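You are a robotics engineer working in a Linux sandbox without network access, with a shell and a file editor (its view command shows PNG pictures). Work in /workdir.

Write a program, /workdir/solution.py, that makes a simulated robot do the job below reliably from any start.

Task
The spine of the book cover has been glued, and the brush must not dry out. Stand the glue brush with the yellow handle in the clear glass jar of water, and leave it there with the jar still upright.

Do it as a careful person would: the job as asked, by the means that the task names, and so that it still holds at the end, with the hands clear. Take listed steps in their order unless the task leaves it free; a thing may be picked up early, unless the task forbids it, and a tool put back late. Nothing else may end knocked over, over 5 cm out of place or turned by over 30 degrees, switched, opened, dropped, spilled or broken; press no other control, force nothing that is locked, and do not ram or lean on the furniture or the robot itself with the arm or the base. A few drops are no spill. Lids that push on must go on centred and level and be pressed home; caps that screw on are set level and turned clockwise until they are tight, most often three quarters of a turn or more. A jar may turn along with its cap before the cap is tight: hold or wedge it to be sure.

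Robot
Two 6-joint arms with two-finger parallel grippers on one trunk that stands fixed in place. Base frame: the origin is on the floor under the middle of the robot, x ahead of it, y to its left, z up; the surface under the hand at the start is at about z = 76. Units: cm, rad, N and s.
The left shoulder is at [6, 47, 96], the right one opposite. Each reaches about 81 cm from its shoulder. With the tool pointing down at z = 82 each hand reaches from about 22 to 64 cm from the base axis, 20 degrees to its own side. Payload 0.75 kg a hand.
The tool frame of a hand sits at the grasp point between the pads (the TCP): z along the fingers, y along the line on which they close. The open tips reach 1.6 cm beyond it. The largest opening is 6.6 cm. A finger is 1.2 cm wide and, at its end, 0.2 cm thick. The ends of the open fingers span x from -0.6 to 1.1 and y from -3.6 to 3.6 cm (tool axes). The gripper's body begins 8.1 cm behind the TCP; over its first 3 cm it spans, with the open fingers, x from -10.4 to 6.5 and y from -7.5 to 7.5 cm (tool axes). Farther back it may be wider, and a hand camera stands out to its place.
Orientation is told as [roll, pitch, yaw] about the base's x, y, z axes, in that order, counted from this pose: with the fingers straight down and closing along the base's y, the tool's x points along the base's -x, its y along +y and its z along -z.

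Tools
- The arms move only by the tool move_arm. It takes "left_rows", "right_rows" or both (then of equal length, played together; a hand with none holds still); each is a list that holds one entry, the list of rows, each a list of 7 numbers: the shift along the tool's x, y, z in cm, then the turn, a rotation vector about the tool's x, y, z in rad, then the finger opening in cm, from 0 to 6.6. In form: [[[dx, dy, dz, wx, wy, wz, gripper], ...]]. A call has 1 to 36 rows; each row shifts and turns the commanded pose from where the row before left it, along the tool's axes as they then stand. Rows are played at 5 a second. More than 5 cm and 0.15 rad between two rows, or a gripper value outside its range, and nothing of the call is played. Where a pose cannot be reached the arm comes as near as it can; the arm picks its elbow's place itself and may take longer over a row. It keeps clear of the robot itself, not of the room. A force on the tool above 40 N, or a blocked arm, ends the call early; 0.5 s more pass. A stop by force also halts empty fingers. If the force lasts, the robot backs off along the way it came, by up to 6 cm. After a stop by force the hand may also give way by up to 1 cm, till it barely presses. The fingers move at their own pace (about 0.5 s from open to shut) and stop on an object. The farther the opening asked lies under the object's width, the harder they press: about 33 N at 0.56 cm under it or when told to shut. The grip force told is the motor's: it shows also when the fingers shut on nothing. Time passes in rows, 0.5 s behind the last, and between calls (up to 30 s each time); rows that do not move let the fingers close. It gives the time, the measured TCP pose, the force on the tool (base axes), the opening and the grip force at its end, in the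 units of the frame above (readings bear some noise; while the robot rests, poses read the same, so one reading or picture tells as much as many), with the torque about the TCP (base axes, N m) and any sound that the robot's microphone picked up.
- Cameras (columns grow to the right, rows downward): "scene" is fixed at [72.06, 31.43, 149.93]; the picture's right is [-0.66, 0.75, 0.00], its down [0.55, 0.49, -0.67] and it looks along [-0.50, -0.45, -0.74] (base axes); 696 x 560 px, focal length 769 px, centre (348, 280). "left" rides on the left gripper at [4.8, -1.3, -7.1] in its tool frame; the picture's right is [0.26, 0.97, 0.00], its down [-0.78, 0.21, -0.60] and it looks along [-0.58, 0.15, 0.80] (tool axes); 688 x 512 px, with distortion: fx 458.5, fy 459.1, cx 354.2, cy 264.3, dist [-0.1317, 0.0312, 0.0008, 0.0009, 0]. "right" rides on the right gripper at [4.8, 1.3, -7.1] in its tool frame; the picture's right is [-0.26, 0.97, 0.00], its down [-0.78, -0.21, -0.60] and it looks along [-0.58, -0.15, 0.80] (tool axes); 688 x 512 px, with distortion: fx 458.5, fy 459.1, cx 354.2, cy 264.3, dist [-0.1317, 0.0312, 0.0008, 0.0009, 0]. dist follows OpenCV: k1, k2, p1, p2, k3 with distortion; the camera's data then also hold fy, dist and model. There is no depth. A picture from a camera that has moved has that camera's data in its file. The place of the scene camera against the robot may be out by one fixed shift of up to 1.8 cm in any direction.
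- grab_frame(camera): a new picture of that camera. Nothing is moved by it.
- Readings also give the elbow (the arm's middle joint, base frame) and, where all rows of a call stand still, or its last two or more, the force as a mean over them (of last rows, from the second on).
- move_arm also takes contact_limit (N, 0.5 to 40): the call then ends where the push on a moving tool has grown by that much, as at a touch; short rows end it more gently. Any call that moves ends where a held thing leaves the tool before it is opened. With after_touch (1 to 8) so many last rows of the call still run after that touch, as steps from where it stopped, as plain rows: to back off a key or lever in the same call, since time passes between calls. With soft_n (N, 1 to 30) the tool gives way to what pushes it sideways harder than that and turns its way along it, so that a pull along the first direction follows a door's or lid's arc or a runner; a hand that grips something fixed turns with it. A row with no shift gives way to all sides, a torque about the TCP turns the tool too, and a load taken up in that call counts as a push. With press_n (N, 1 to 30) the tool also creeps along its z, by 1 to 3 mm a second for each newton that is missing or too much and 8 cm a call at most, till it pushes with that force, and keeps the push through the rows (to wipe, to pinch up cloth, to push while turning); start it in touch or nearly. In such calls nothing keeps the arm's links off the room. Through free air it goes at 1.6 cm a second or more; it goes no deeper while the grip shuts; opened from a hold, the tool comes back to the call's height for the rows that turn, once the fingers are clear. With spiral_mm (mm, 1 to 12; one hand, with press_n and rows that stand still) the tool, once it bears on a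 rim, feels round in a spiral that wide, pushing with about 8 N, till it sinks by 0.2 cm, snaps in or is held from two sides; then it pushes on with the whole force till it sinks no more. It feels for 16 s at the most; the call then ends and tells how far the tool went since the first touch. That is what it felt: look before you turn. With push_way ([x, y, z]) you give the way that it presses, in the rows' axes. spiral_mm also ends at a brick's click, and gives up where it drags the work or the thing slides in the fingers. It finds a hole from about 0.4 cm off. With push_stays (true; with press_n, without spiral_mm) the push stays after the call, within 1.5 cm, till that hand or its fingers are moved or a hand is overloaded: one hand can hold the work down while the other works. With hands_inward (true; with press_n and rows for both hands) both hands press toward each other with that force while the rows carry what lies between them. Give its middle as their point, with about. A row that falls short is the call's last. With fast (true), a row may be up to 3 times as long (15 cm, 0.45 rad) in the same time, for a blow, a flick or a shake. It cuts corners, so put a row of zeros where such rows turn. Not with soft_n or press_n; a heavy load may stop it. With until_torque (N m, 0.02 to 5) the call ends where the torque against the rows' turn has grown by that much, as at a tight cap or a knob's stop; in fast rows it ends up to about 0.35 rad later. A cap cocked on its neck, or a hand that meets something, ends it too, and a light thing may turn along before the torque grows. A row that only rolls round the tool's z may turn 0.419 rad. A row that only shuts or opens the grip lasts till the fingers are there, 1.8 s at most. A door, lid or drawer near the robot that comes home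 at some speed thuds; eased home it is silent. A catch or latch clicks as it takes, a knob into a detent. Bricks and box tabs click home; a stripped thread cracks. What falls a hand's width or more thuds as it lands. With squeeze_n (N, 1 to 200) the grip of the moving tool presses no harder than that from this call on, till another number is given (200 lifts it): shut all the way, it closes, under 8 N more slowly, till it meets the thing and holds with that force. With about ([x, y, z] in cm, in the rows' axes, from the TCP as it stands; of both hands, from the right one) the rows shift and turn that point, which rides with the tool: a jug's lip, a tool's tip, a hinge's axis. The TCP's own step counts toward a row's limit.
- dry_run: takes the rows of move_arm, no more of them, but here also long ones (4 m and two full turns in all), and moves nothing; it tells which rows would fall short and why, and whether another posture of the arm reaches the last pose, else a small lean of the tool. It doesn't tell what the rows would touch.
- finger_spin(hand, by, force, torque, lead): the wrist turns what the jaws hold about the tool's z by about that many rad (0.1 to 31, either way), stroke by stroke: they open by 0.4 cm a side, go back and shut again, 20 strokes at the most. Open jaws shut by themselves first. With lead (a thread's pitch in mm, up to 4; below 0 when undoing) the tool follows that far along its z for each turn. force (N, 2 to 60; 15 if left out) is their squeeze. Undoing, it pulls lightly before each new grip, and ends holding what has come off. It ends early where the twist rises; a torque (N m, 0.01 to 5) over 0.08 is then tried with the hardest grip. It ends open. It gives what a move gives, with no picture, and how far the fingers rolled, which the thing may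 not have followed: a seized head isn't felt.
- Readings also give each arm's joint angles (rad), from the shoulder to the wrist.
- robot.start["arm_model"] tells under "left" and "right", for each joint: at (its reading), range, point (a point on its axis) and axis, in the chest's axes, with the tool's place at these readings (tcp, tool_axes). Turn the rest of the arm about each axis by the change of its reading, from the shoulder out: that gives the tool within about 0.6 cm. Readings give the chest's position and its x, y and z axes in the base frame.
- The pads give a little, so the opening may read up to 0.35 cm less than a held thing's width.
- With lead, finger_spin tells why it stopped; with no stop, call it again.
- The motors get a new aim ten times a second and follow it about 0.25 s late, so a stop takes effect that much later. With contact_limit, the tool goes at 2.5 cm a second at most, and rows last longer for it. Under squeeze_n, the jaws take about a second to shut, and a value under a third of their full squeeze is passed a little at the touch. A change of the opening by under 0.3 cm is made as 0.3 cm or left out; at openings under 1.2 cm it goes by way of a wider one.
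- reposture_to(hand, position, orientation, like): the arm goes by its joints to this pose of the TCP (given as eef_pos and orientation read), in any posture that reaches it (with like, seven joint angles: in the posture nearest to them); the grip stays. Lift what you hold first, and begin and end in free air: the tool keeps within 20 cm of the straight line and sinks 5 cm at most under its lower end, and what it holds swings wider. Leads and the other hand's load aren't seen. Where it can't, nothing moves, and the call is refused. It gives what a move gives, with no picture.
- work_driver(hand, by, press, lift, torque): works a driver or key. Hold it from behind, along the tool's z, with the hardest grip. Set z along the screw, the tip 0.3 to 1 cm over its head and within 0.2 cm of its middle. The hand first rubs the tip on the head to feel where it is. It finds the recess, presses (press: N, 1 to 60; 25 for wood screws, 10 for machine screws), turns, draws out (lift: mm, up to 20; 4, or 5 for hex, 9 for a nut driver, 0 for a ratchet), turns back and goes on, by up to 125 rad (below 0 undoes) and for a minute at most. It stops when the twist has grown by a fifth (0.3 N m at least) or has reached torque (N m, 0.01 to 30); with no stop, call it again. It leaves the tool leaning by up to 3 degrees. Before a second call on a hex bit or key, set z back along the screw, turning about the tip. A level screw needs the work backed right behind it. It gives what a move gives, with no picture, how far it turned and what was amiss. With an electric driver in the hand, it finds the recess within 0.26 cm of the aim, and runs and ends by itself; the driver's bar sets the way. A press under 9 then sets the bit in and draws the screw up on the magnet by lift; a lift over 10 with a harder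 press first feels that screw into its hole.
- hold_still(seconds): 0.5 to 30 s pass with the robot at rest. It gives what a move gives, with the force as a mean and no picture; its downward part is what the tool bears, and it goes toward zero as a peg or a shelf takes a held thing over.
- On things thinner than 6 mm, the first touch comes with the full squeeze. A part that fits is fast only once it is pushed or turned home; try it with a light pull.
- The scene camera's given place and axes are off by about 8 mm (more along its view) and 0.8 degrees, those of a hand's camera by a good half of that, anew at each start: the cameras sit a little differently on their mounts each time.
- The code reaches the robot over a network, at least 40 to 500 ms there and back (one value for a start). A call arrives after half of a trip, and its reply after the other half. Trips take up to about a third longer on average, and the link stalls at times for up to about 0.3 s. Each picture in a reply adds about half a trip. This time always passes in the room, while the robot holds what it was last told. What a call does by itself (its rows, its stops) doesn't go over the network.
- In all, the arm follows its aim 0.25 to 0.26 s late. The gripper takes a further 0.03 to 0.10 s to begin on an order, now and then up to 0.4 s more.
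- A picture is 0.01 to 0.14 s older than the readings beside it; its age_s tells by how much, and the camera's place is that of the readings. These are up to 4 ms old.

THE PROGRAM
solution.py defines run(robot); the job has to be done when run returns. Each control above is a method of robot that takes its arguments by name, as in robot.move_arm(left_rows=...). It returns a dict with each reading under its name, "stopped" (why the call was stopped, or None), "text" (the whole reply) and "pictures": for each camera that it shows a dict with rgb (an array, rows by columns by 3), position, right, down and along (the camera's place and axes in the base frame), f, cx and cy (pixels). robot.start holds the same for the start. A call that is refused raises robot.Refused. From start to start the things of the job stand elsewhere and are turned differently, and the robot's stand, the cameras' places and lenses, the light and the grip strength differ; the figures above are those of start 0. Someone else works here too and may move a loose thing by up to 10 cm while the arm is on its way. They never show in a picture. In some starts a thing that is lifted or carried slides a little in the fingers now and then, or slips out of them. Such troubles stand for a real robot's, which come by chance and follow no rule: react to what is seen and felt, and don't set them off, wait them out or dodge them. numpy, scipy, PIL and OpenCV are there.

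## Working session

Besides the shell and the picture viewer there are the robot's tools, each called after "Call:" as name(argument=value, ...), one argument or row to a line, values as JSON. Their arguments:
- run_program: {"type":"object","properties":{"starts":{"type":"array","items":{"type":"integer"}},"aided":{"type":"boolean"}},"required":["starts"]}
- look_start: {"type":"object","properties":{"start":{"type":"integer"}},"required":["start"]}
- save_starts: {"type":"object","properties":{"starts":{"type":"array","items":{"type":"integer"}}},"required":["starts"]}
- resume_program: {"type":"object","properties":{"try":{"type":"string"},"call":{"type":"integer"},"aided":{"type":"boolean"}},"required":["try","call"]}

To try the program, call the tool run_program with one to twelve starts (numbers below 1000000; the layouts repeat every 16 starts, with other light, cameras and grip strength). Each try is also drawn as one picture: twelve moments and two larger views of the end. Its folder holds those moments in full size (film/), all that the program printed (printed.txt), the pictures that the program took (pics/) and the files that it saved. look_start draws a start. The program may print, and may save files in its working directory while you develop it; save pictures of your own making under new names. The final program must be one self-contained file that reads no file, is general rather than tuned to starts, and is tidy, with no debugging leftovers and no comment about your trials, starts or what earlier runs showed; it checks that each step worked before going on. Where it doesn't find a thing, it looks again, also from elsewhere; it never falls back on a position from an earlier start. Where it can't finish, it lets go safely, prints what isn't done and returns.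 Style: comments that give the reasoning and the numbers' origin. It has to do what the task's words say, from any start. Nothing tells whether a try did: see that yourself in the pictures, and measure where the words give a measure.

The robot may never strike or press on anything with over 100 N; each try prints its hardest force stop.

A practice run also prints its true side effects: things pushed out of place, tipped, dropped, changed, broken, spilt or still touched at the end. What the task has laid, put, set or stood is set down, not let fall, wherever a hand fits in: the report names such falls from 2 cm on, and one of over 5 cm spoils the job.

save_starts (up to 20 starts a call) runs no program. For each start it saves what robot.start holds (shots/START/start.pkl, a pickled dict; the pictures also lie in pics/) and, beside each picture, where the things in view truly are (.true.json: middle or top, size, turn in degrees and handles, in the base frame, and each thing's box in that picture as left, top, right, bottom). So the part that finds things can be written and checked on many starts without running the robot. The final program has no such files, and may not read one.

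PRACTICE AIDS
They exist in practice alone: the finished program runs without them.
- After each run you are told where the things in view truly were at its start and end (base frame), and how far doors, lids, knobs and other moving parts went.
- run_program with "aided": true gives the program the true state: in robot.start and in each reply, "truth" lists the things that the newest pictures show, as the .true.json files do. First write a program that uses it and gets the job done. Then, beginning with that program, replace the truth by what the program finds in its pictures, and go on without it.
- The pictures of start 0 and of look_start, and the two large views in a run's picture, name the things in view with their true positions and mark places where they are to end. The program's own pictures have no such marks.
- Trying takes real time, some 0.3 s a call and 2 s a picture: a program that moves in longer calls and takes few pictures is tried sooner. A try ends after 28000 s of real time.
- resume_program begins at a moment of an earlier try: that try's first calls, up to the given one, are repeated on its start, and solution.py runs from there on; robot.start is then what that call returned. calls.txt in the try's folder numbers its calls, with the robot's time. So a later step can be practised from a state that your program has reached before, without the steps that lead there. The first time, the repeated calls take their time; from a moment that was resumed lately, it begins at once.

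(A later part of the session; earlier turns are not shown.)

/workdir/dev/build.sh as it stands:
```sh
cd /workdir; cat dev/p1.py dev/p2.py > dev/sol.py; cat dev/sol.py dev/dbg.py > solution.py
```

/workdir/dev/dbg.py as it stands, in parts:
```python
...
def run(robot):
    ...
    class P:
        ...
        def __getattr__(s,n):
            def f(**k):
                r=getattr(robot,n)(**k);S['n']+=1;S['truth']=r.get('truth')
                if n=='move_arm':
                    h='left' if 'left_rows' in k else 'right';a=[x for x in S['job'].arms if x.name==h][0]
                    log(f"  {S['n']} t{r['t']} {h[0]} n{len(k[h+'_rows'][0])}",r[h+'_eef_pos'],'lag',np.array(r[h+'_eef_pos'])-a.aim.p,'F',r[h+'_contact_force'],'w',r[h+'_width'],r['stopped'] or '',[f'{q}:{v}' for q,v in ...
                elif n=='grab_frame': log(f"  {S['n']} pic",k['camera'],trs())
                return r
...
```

View /workdir/runs/020_start146/film.png

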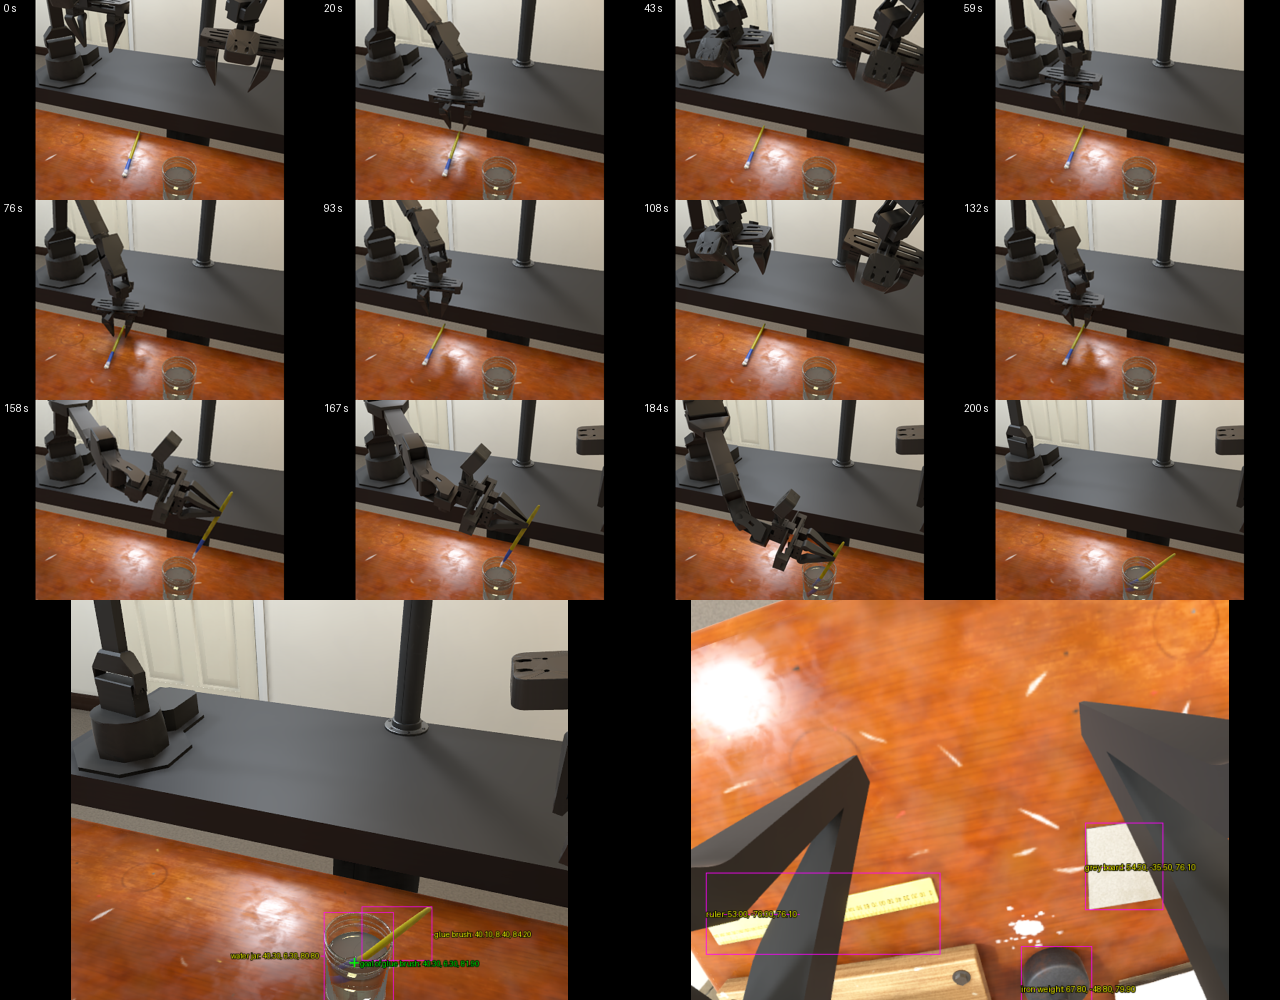

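Call:
run_program(
  starts=[148,149,150,151,152,153,154,155,156,157,158,159],
)

```text
start 148: the program ran to its end; ended at 76 s after 49 calls; force stops 0; side effects: none; picture: runs/021_start148/film.png
truly, at the start (base frame, cm): glue brush middle [48.1, -17.6, 76.4], turned -93.0 degrees; water jar middle [42.2, 6.9, 80.8], turned -78.0 degrees; eraser middle [63.0, -9.0, 76.6], turned -65.0 degrees
truly, at the end (base frame, cm): glue brush middle [44.1, 7.8, 84.2], turned -162.0 degrees; water jar middle [42.2, 6.9, 80.8], turned -78.0 degrees; ruler middle [63.0, -66.0, 76.1], turned -88.0 degrees
truly, parts that move: cover spine turns from 90 (shut) to 0 (open) degrees: -0 at the start, -0 to -0 on the way, -0 at the end
Done: the brush stands in the upright jar.

start 149: the program ran to its end; ended at 73 s after 52 calls; force stops 0; side effects: none; picture: runs/021_start149/film.png
truly, at the start (base frame, cm): glue brush middle [42.0, -13.6, 76.4], turned 78.0 degrees; water jar middle [42.8, 11.9, 80.8], turned 99.0 degrees
truly, at the end (base frame, cm): glue brush middle [44.6, 12.9, 84.2], turned -152.0 degrees; water jar middle [42.8, 11.9, 80.8], turned 99.0 degrees; ruler middle [63.0, -56.0, 76.1], turned -88.0 degrees
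Done: the brush stands in the upright jar.

start 150: the program ran to its end; ended at 86 s after 55 calls; force stops 0; side effects: none; picture: runs/021_start150/film.png
truly, at the start (base frame, cm): glue brush middle [40.0, -15.7, 76.4], turned 138.0 degrees; water jar middle [47.6, 13.4, 80.8], turned -105.0 degrees; eraser middle [58.0, -14.0, 76.6], turned -65.0 degrees
truly, at the end (base frame, cm): glue brush middle [47.7, 15.5, 84.2], turned -91.0 degrees; water jar middle [47.6, 13.4, 80.8], turned -105.0 degrees; bone folder middle [60.4, 5.2, 76.3], turned -78.0 degrees; glue pot middle [60.5, 23.5, 78.3], turned -90.0 degrees; ruler middle [58.0, -71.0, 76.1], turned -88.0 degrees; grey board middle [59.5, -30.5, 76.1], turned -4.0 degrees; eraser middle [58.0, -14.0, 76.6], turned -65.0 degrees
truly, parts that move: cover spine turns from 90 (shut) to 0 (open) degrees: -0 at the start, -0 to -0 on the way, -0 at the end; front board turns from 90 (shut) to 0 (open) degrees: 0 at the start, 0 to 0 on the way, 0 at the end
Done: the brush stands in the upright jar.

start 151: the program ran to its end; ended at 86 s after 51 calls; force stops 0; side effects: none; picture: runs/021_start151/film.png
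truly, at the start (base frame, cm): glue brush middle [40.0, -1.2, 76.4], turned -55.0 degrees; water jar middle [42.1, 13.5, 80.8], turned -169.0 degrees; eraser middle [58.0, -4.0, 76.6], turned -65.0 degrees; grey board middle [59.5, -20.5, 76.1], turned -4.0 degrees; pencil middle [63.5, -2.5, 76.4], turned -96.0 degrees
truly, at the end (base frame, cm): glue brush middle [43.7, 14.8, 84.1], turned -141.0 degrees; water jar middle [42.1, 13.5, 80.8], turned -168.0 degrees; glue pot middle [60.5, 33.5, 78.3], turned -90.0 degrees; bone folder middle [60.4, 15.2, 76.3], turned -78.0 degrees; ruler middle [58.0, -61.0, 76.1], turned -88.0 degrees; sponge middle [61.5, 48.0, 77.5]; foil sheet middle [72.4, 31.5, 76.1], its own corners [[67.6, 39.0, 76.1], [67.3, 24.1, 76.0], [77.3, 23.9, 76.0], [77.5, 38.9, 76.1]], 100% lying open; eraser middle [58.0, -4.0, 76.6], turned -65.0 degrees
truly, parts that move: front board turns from 90 (shut) to 0 (open) degrees: 0 at the start, 0 to 0 on the way, 0 at the end
Done: the brush stands in the upright jar.

start 152: the program ran to its end; ended at 88 s after 51 calls; force stops 0; side effects: none; picture: runs/021_start152/film.png
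truly, at the start (base frame, cm): glue brush middle [40.4, -39.3, 76.4], turned 155.0 degrees; water jar middle [35.5, -3.4, 80.8], turned -42.0 degrees; eraser middle [53.0, -39.0, 76.6], turned -65.0 degrees; cotton rag middle [54.6, 27.4, 77.0], its own corners [[58.4, 31.8, 76.1], [63.7, 25.5, 76.1], [48.1, 19.3, 76.1], [50.7, 30.1, 76.5]], 64% lying open; pencil middle [58.5, -37.5, 76.4], turned -96.0 degrees
truly, at the end (base frame, cm): glue brush middle [37.6, -3.1, 84.2], turned -167.0 degrees; water jar middle [35.5, -3.4, 80.8], turned -42.0 degrees; grey board middle [54.5, -55.5, 76.1], turned -4.0 degrees; eraser middle [53.0, -39.0, 76.6], turned -65.0 degrees; pencil middle [58.5, -37.5, 76.4], turned -96.0 degrees; sponge middle [56.5, 13.0, 77.5]; glue pot middle [55.5, -1.5, 78.3], turned -90.0 degrees; cotton rag middle [54.6, 27.4, 77.0], its own corners [[58.4, 31.8, 76.1], [63.7, 25.5, 76.1], [48.1, 19.3, 76.1], [50.7, 30.1, 76.5]], 64% lying open
truly, parts that move: fifth signature turns from 0 (shut) to 175 (open) degrees: -0 at the start, -0 to -0 on the way, -0 at the end; third signature turns from 0 (shut) to 175 (open) degrees: -0 at the start, -0 to -0 on the way, -0 at the end; fourth signature turns from 0 (shut) to 175 (open) degrees: -0 at the start, -0 to -0 on the way, -0 at the end; second signature turns from 0 (shut) to 175 (open) degrees: -0 at the start, -0 to -0 on the way, -0 at the end; cover spine turns from 90 (shut) to 0 (open) degrees: -0 at the start, -0 to -0 on the way, -0 at the end; front board turns from 90 (shut) to 0 (open) degrees: 0 at the start, 0 to 0 on the way, 0 at the end
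Done: the brush stands in the upright jar.

start 153: the program ran to its end; ended at 101 s after 66 calls; force stops 0; side effects: none; picture: runs/021_start153/film.png
truly, at the start (base frame, cm): glue brush middle [48.5, -7.5, 76.4], turned -77.0 degrees; water jar middle [48.8, 17.1, 80.8], turned -141.0 degrees; eraser middle [58.0, -4.0, 76.6], turned -65.0 degrees; grey board middle [59.5, -20.5, 76.1], turned -4.0 degrees; pencil middle [63.5, -2.5, 76.4], turned -96.0 degrees; bone folder middle [60.4, 15.2, 76.3], turned -78.0 degrees
truly, at the end (base frame, cm): glue brush middle [50.6, 18.2, 84.2], turned -148.0 degrees; water jar middle [48.8, 17.1, 80.8], turned -141.0 degrees; eraser middle [58.0, -4.0, 76.6], turned -65.0 degrees; sponge middle [61.5, 48.0, 77.5]; cotton rag middle [59.6, 62.4, 77.0], its own corners [[63.4, 66.8, 76.1], [68.7, 60.5, 76.1], [53.1, 54.3, 76.1], [55.7, 65.1, 76.5]], 64% lying open; pencil middle [63.5, -2.5, 76.4], turned -96.0 degrees; glue pot middle [60.5, 33.5, 78.3], turned -90.0 degrees; bone folder middle [60.4, 15.2, 76.3], turned -78.0 degrees; grey board middle [59.5, -20.5, 76.1], turned -4.0 degrees
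truly, parts that move: cover spine turns from 90 (shut) to 0 (open) degrees: -0 at the start, -0 to -0 on the way, -0 at the end; front board turns from 90 (shut) to 0 (open) degrees: 0 at the start, 0 to 0 on the way, 0 at the end; third signature turns from 0 (shut) to 175 (open) degrees: -0 at the start, -0 to -0 on the way, -0 at the end; fifth signature turns from 0 (shut) to 175 (open) degrees: -0 at the start, -0 to -0 on the way, -0 at the end; second signature turns from 0 (shut) to 175 (open) degrees: -0 at the start, -0 to -0 on the way, -0 at the end
Setback: the brush has moved.
Done: the brush stands in the upright jar.

start 154: the program ran to its end; ended at 101 s after 65 calls; force stops 0; side effects: none; picture: runs/021_start154/film.png
truly, at the start (base frame, cm): glue brush middle [31.2, -14.0, 76.4], turned 165.0 degrees; water jar middle [32.2, 11.6, 80.8], turned 114.0 degrees; bone folder middle [55.5, 10.2, 76.3], turned -78.0 degrees; glue pot middle [55.5, 28.5, 78.3], turned -90.0 degrees; eraser middle [53.0, -9.0, 76.6], turned -65.0 degrees; pencil middle [58.5, -7.5, 76.4], turned -96.0 degrees; grey board middle [54.5, -25.5, 76.1], turned -4.0 degrees
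truly, at the end (base frame, cm): glue brush middle [32.3, 13.7, 84.1], turned -91.0 degrees; water jar middle [32.2, 11.6, 80.8], turned 114.0 degrees; ruler middle [53.0, -66.0, 76.1], turned -88.0 degrees; glue pot middle [55.5, 28.5, 78.3], turned -90.0 degrees; sponge middle [56.5, 43.0, 77.5]; grey board middle [54.5, -25.5, 76.1], turned -4.0 degrees; press screw middle [74.5, -66.9, 101.7], turned to 0.0 degrees (shut 0.0, open 2925.0); cotton rag middle [54.6, 57.4, 77.0], its own corners [[58.4, 61.8, 76.1], [63.7, 55.4, 76.1], [48.1, 49.3, 76.1], [50.7, 60.1, 76.5]], 64% lying open; iron weight middle [67.8, -38.8, 79.9], turned -90.0 degrees
truly, parts that move: press screw turns from 0 (shut) to 2925 (open) degrees: 0 at the start, 0 to 0 on the way, 0 at the end
Setback: the brush has moved.
Done: the brush stands in the upright jar.

start 155: the program ran to its end; ended at 75 s after 51 calls; force stops 0; side effects: none; picture: runs/021_start155/film.png
truly, at the start (base frame, cm): glue brush middle [35.0, -4.5, 76.4], turned 122.0 degrees; water jar middle [50.7, 39.0, 80.8], turned -111.0 degrees; eraser middle [63.0, 1.0, 76.6], turned -65.0 degrees
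truly, at the end (base frame, cm): glue brush middle [51.7, 37.1, 84.2], turned 131.0 degrees; water jar middle [50.7, 39.0, 80.8], turned -111.0 degrees; sponge middle [66.5, 53.0, 77.5]; glue pot middle [65.5, 38.5, 78.3], turned -90.0 degrees; cotton rag middle [64.6, 67.4, 77.0], its own corners [[68.4, 71.8, 76.1], [73.7, 65.4, 76.1], [58.1, 59.3, 76.1], [60.7, 70.1, 76.5]], 64% lying open
Done: the brush stands in the upright jar.

start 156: the program ran to its end; ended at 76 s after 52 calls; force stops 0; side effects: none; picture: runs/021_start156/film.png
truly, at the start (base frame, cm): glue brush middle [31.9, -10.4, 76.4], turned -24.0 degrees; water jar middle [42.0, 6.4, 80.8], turned 60.0 degrees; eraser middle [58.0, -14.0, 76.6], turned -65.0 degrees; grey board middle [59.5, -30.5, 76.1], turned -4.0 degrees; bone folder middle [60.4, 5.2, 76.3], turned -78.0 degrees; glue pot middle [60.5, 23.5, 78.3], turned -90.0 degrees; pencil middle [63.5, -12.5, 76.4], turned -96.0 degrees
truly, at the end (base frame, cm): glue brush middle [43.8, 7.5, 84.1], turned -149.0 degrees; water jar middle [42.0, 6.4, 80.8], turned 60.0 degrees; bone folder middle [60.4, 5.2, 76.3], turned -78.0 degrees; ruler middle [58.0, -71.0, 76.1], turned -88.0 degrees; grey board middle [59.5, -30.5, 76.1], turned -4.0 degrees; pencil middle [63.5, -12.5, 76.4], turned -96.0 degrees; eraser middle [58.0, -14.0, 76.6], turned -65.0 degrees
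Done: the brush stands in the upright jar.

start 157: the program ran to its end; ended at 73 s after 50 calls; force stops 0; side effects: none; picture: runs/021_start157/film.png
truly, at the start (base frame, cm): glue brush middle [36.4, -13.9, 76.4], turned -67.0 degrees; water jar middle [39.2, 11.3, 80.8], turned -16.0 degrees; grey board middle [54.5, -15.5, 76.1], turned -4.0 degrees; eraser middle [53.0, 1.0, 76.6], turned -65.0 degrees; bone folder middle [55.5, 20.2, 76.3], turned -78.0 degrees
truly, at the end (base frame, cm): glue brush middle [37.4, 10.2, 84.2], turned 33.0 degrees; water jar middle [39.2, 11.3, 80.8], turned -16.0 degrees; sponge middle [56.5, 53.0, 77.5]; glue pot middle [55.5, 38.5, 78.3], turned -90.0 degrees; cotton rag middle [54.6, 67.4, 77.0], its own corners [[58.4, 71.8, 76.1], [63.7, 65.4, 76.1], [48.1, 59.3, 76.1], [50.7, 70.1, 76.5]], 64% lying open; eraser middle [53.0, 1.0, 76.6], turned -65.0 degrees; grey board middle [54.5, -15.5, 76.1], turned -4.0 degrees; pencil middle [58.5, 2.5, 76.4], turned -96.0 degrees
truly, parts that move: press platen slides from 0 (shut) to 65 (open) mm: 0 at the start, 0 to 0 on the way, 0 at the end; press screw turns from 0 (shut) to 2925 (open) degrees: 0 at the start, 0 to 0 on the way, 0 at the end; cover spine turns from 90 (shut) to 0 (open) degrees: -0 at the start, -0 to -0 on the way, -0 at the end; front board turns from 90 (shut) to 0 (open) degrees: 0 at the start, 0 to 0 on the way, 0 at the end
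Done: the brush stands in the upright jar.

start 158: the program ran to its end; ended at 100 s after 67 calls; force stops 0; side effects: none; picture: runs/021_start158/film.png
truly, at the start (base frame, cm): glue brush middle [28.1, -0.9, 76.4], turned -87.0 degrees; water jar middle [33.7, 25.4, 80.8], turned -51.0 degrees; sponge middle [56.5, 43.0, 77.5]; eraser middle [53.0, -9.0, 76.6], turned -65.0 degrees; bone folder middle [55.5, 10.2, 76.3], turned -78.0 degrees; cotton rag middle [54.6, 57.4, 77.0], its own corners [[58.4, 61.8, 76.1], [63.7, 55.4, 76.1], [48.1, 49.3, 76.1], [50.7, 60.1, 76.5]], 64% lying open; glue pot middle [55.5, 28.5, 78.3], turned -90.0 degrees; pencil middle [58.5, -7.5, 76.4], turned -96.0 degrees
truly, at the end (base frame, cm): glue brush middle [35.8, 25.4, 84.2], turned -177.0 degrees; water jar middle [33.7, 25.4, 80.8], turned -51.0 degrees; cotton rag middle [54.6, 57.4, 77.0], its own corners [[58.4, 61.8, 76.1], [63.7, 55.4, 76.1], [48.1, 49.3, 76.1], [50.7, 60.1, 76.5]], 64% lying open; sponge middle [56.5, 43.0, 77.5]; bone folder middle [55.5, 10.2, 76.3], turned -78.0 degrees; glue pot middle [55.5, 28.5, 78.3], turned -90.0 degrees
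Setback: the brush has moved.
Done: the brush stands in the upright jar.

start 159: the program ran to its end; ended at 204 s after 159 calls; force stops 2, the hardest at 40 N; side effects: none; picture: runs/021_start159/film.png
truly, at the start (base frame, cm): glue brush middle [36.5, 2.2, 76.4], turned 166.0 degrees; water jar middle [35.7, 18.6, 80.8], turned -146.0 degrees; glue pot middle [55.5, 28.5, 78.3], turned -90.0 degrees; eraser middle [53.0, -9.0, 76.6], turned -65.0 degrees; sponge middle [56.5, 43.0, 77.5]; bone folder middle [55.5, 10.2, 76.3], turned -78.0 degrees; pencil middle [58.5, -7.5, 76.4], turned -96.0 degrees; grey board middle [54.5, -25.5, 76.1], turned -4.0 degrees; foil sheet middle [67.4, 26.4, 76.1], its own corners [[62.6, 34.0, 76.1], [62.3, 19.0, 76.0], [72.3, 18.9, 76.0], [72.6, 33.8, 76.1]], 100% lying open
truly, at the end (base frame, cm): glue brush middle [37.6, 17.7, 84.2], turned 155.0 degrees; water jar middle [35.7, 18.6, 80.8], turned -146.0 degrees; bone folder middle [55.5, 10.2, 76.3], turned -78.0 degrees; cotton rag middle [54.6, 57.4, 77.0], its own corners [[58.4, 61.8, 76.1], [63.7, 55.4, 76.1], [48.1, 49.3, 76.1], [50.7, 60.1, 76.5]], 64% lying open; sponge middle [56.5, 43.0, 77.5]; glue pot middle [55.5, 28.5, 78.3], turned -90.0 degrees
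truly, parts that move: cover spine turns from 90 (shut) to 0 (open) degrees: -0 at the start, -0 to -0 on the way, -0 at the end; front board turns from 90 (shut) to 0 (open) degrees: 0 at the start, 0 to 0 on the way, 0 at the end; third signature turns from 0 (shut) to 175 (open) degrees: -0 at the start, -0 to -0 on the way, -0 at the end; second signature turns from 0 (shut) to 175 (open) degrees: -0 at the start, -0 to -0 on the way, -0 at the end
Setback: the left arm was held up: stopped in row 15 (left hand): the force on the tool passed its limit at 40 N (the readings are from after the stop); the commanded pose is now the measured one.
Setback: the left arm was held up: stopped in row 4 (left hand): the force on the tool passed its limit at 40 N (the readings are from after the stop); the commanded pose is now the measured one.
Done: the brush stands in the upright jar.
```

View /workdir/runs/021_start159/film.png

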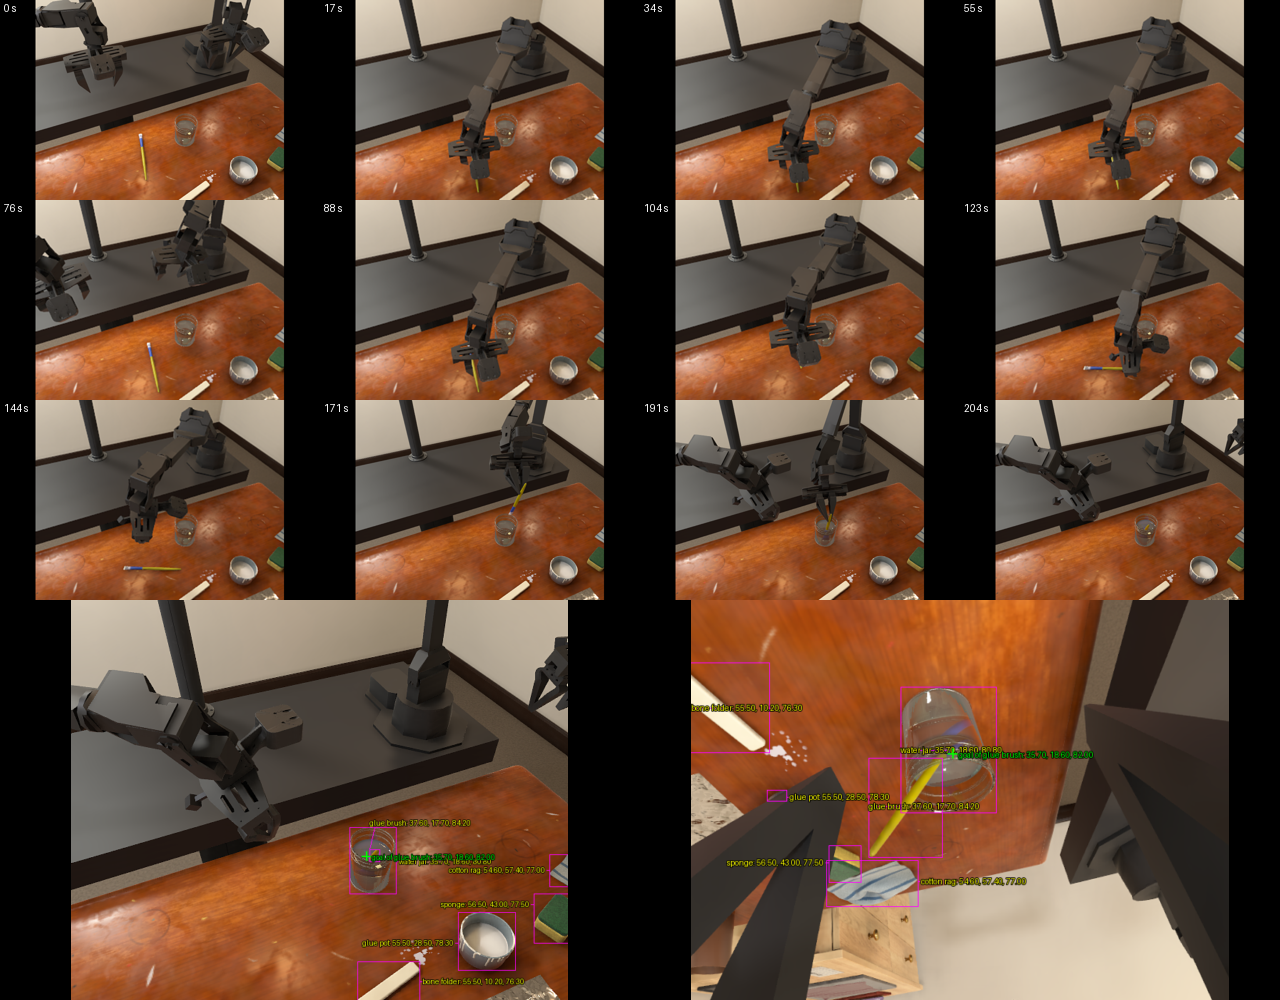

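```bash
cd /workdir && ls runs/021_start159 runs/021_start159/film; cut -c1-200 runs/021_start159/calls.txt | head -170
```

```text
runs/021_start159:
calls.txt
film
film.png
pics
printed.txt
solution.py

runs/021_start159/film:
00_0s.png
01_17s.png
02_34s.png
03_55s.png
04_76s.png
05_88s.png
06_104s.png
07_123s.png
08_144s.png
09_171s.png
10_191s.png
11_204s.png
1 6.3 s move_arm
2 9.3 s move_arm
3 9.4 s grab_frame
4 11.6 s move_arm
5 11.7 s grab_frame
6 13.0 s move_arm
7 13.1 s grab_frame
8 14.8 s move_arm
9 14.8 s grab_frame
10 15.9 s move_arm
11 16.0 s grab_frame
12 17.1 s move_arm
13 18.1 s move_arm
14 19.0 s move_arm
15 20.0 s move_arm
16 21.0 s move_arm
17 21.9 s move_arm
18 22.9 s move_arm
19 23.9 s move_arm
20 24.9 s move_arm
21 25.9 s move_arm
22 26.8 s move_arm
23 27.8 s move_arm
24 28.8 s move_arm
25 29.8 s move_arm
26 30.8 s move_arm
27 31.7 s move_arm
28 32.7 s move_arm
29 33.5 s move_arm
30 34.2 s move_arm
31 35.0 s move_arm
32 35.1 s grab_frame
33 37.1 s move_arm
34 39.6 s move_arm
35 40.7 s move_arm
36 44.8 s move_arm
37 48.2 s move_arm
38 49.9 s move_arm
39 51.5 s move_arm
40 52.5 s move_arm
41 53.5 s move_arm
42 54.4 s move_arm
43 55.4 s move_arm
44 56.4 s move_arm
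45 57.4 s move_arm
46 58.3 s move_arm
47 59.3 s move_arm
48 60.3 s move_arm
49 61.3 s move_arm
50 62.3 s move_arm
51 63.3 s move_arm
52 64.0 s move_arm
53 64.8 s move_arm
54 66.2 s move_arm
55 68.6 s move_arm
56 69.8 s move_arm
57 72.0 s move_arm
58 76.0 s move_arm
59 76.1 s grab_frame
60 76.2 s grab_frame
61 76.3 s grab_frame
62 82.3 s move_arm
63 84.3 s move_arm
64 84.4 s grab_frame
65 86.7 s move_arm
66 86.8 s grab_frame
67 88.0 s move_arm
68 88.1 s grab_frame
69 89.4 s move_arm
70 89.5 s grab_frame
71 90.8 s move_arm
72 90.8 s grab_frame
73 91.9 s move_arm
74 92.0 s grab_frame
75 93.1 s move_arm
76 94.1 s move_arm
77 95.0 s move_arm
78 96.0 s move_arm
79 97.0 s move_arm
80 97.8 s move_arm
81 98.5 s move_arm
82 99.3 s move_arm
83 99.4 s grab_frame
84 101.3 s move_arm
85 103.9 s move_arm
86 105.2 s move_arm
87 105.9 s move_arm
88 110.0 s move_arm
89 111.6 s move_arm
90 113.0 s move_arm
91 114.0 s move_arm
92 115.0 s move_arm
93 115.9 s move_arm
94 116.9 s move_arm
95 117.9 s move_arm
96 118.9 s move_arm
97 119.6 s move_arm
98 120.4 s move_arm
99 121.2 s move_arm
100 122.6 s move_arm
101 124.9 s move_arm
102 126.1 s move_arm
103 129.5 s move_arm
104 133.5 s move_arm
105 133.6 s grab_frame
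106 133.7 s grab_frame
107 133.9 s grab_frame
108 139.9 s move_arm
109 143.6 s move_arm
110 143.6 s grab_frame
111 145.7 s move_arm
112 145.9 s grab_frame
113 147.2 s move_arm
114 147.3 s grab_frame
115 148.6 s move_arm
116 148.7 s grab_frame
117 150.0 s move_arm
118 150.1 s grab_frame
119 151.2 s move_arm
120 152.2 s move_arm
121 153.2 s move_arm
122 154.1 s move_arm
123 155.1 s move_arm
124 156.1 s move_arm
125 157.1 s move_arm
126 158.1 s move_arm
127 159.1 s move_arm
128 159.8 s move_arm
129 160.6 s move_arm
130 161.4 s move_arm
131 161.5 s grab_frame
132 163.4 s move_arm
133 166.0 s move_arm
134 171.1 s move_arm
135 171.1 s grab_frame
136 176.7 s move_arm
137 176.8 s grab_frame
138 177.9 s move_arm
139 179.2 s move_arm
140 179.3 s grab_frame
141 179.7 s grab_frame
142 181.0 s move_arm
143 183.1 s move_arm
144 183.1 s grab_frame
145 183.5 s grab_frame
146 184.8 s move_arm
147 187.6 s move_arm
148 188.8 s move_arm
149 189.8 s move_arm
150 190.6 s move_arm
151 191.3 s move_arm
152 191.4 s grab_frame
153 191.6 s grab_frame
154 193.4 s move_arm
155 195.6 s move_arm
156 197.3 s move_arm
157 203.0 s move_arm
158 203.0 s grab_frame
159 203.4 s grab_frame
```

```bash
cd /workdir && sed -i "s/'w',r\[h+'_width'\],/'w',r[h+'_width'],'q',r[h+'_joint angles'],/" dev/dbg.py && sh dev/build.sh && grep -c "joint angles" solution.py
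```

```text
1
```

Call:
run_program(
  starts=[159],
  aided=true,
)

```text
start 159: the program ran to its end; ended at 91 s after 67 calls; force stops 0; side effects: none; picture: runs/022_start159/film.png
truly, at the start (base frame, cm): glue brush middle [36.5, 2.2, 76.4], turned 166.0 degrees; water jar middle [35.7, 18.6, 80.8], turned -146.0 degrees; glue pot middle [55.5, 28.5, 78.3], turned -90.0 degrees; eraser middle [53.0, -9.0, 76.6], turned -65.0 degrees; sponge middle [56.5, 43.0, 77.5]; bone folder middle [55.5, 10.2, 76.3], turned -78.0 degrees; pencil middle [58.5, -7.5, 76.4], turned -96.0 degrees; grey board middle [54.5, -25.5, 76.1], turned -4.0 degrees; foil sheet middle [67.4, 26.4, 76.1], its own corners [[62.6, 34.0, 76.1], [62.3, 19.0, 76.0], [72.3, 18.9, 76.0], [72.6, 33.8, 76.1]], 100% lying open
truly, at the end (base frame, cm): glue brush middle [37.7, 17.9, 84.2], turned 153.0 degrees; water jar middle [35.7, 18.6, 80.8], turned -146.0 degrees; eraser middle [53.0, -9.0, 76.6], turned -65.0 degrees; bone folder middle [55.5, 10.2, 76.3], turned -78.0 degrees; cotton rag middle [54.6, 57.4, 77.0], its own corners [[58.4, 61.8, 76.1], [63.7, 55.4, 76.1], [48.1, 49.3, 76.1], [50.7, 60.1, 76.5]], 64% lying open; sponge middle [56.5, 43.0, 77.5]; glue pot middle [55.5, 28.5, 78.3], turned -90.0 degrees
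truly, parts that move: cover spine turns from 90 (shut) to 0 (open) degrees: -0 at the start, -0 to -0 on the way, -0 at the end; front board turns from 90 (shut) to 0 (open) degrees: 0 at the start, 0 to 0 on the way, 0 at the end
Setback: the brush has moved.
Done: the brush stands in the upright jar.
```

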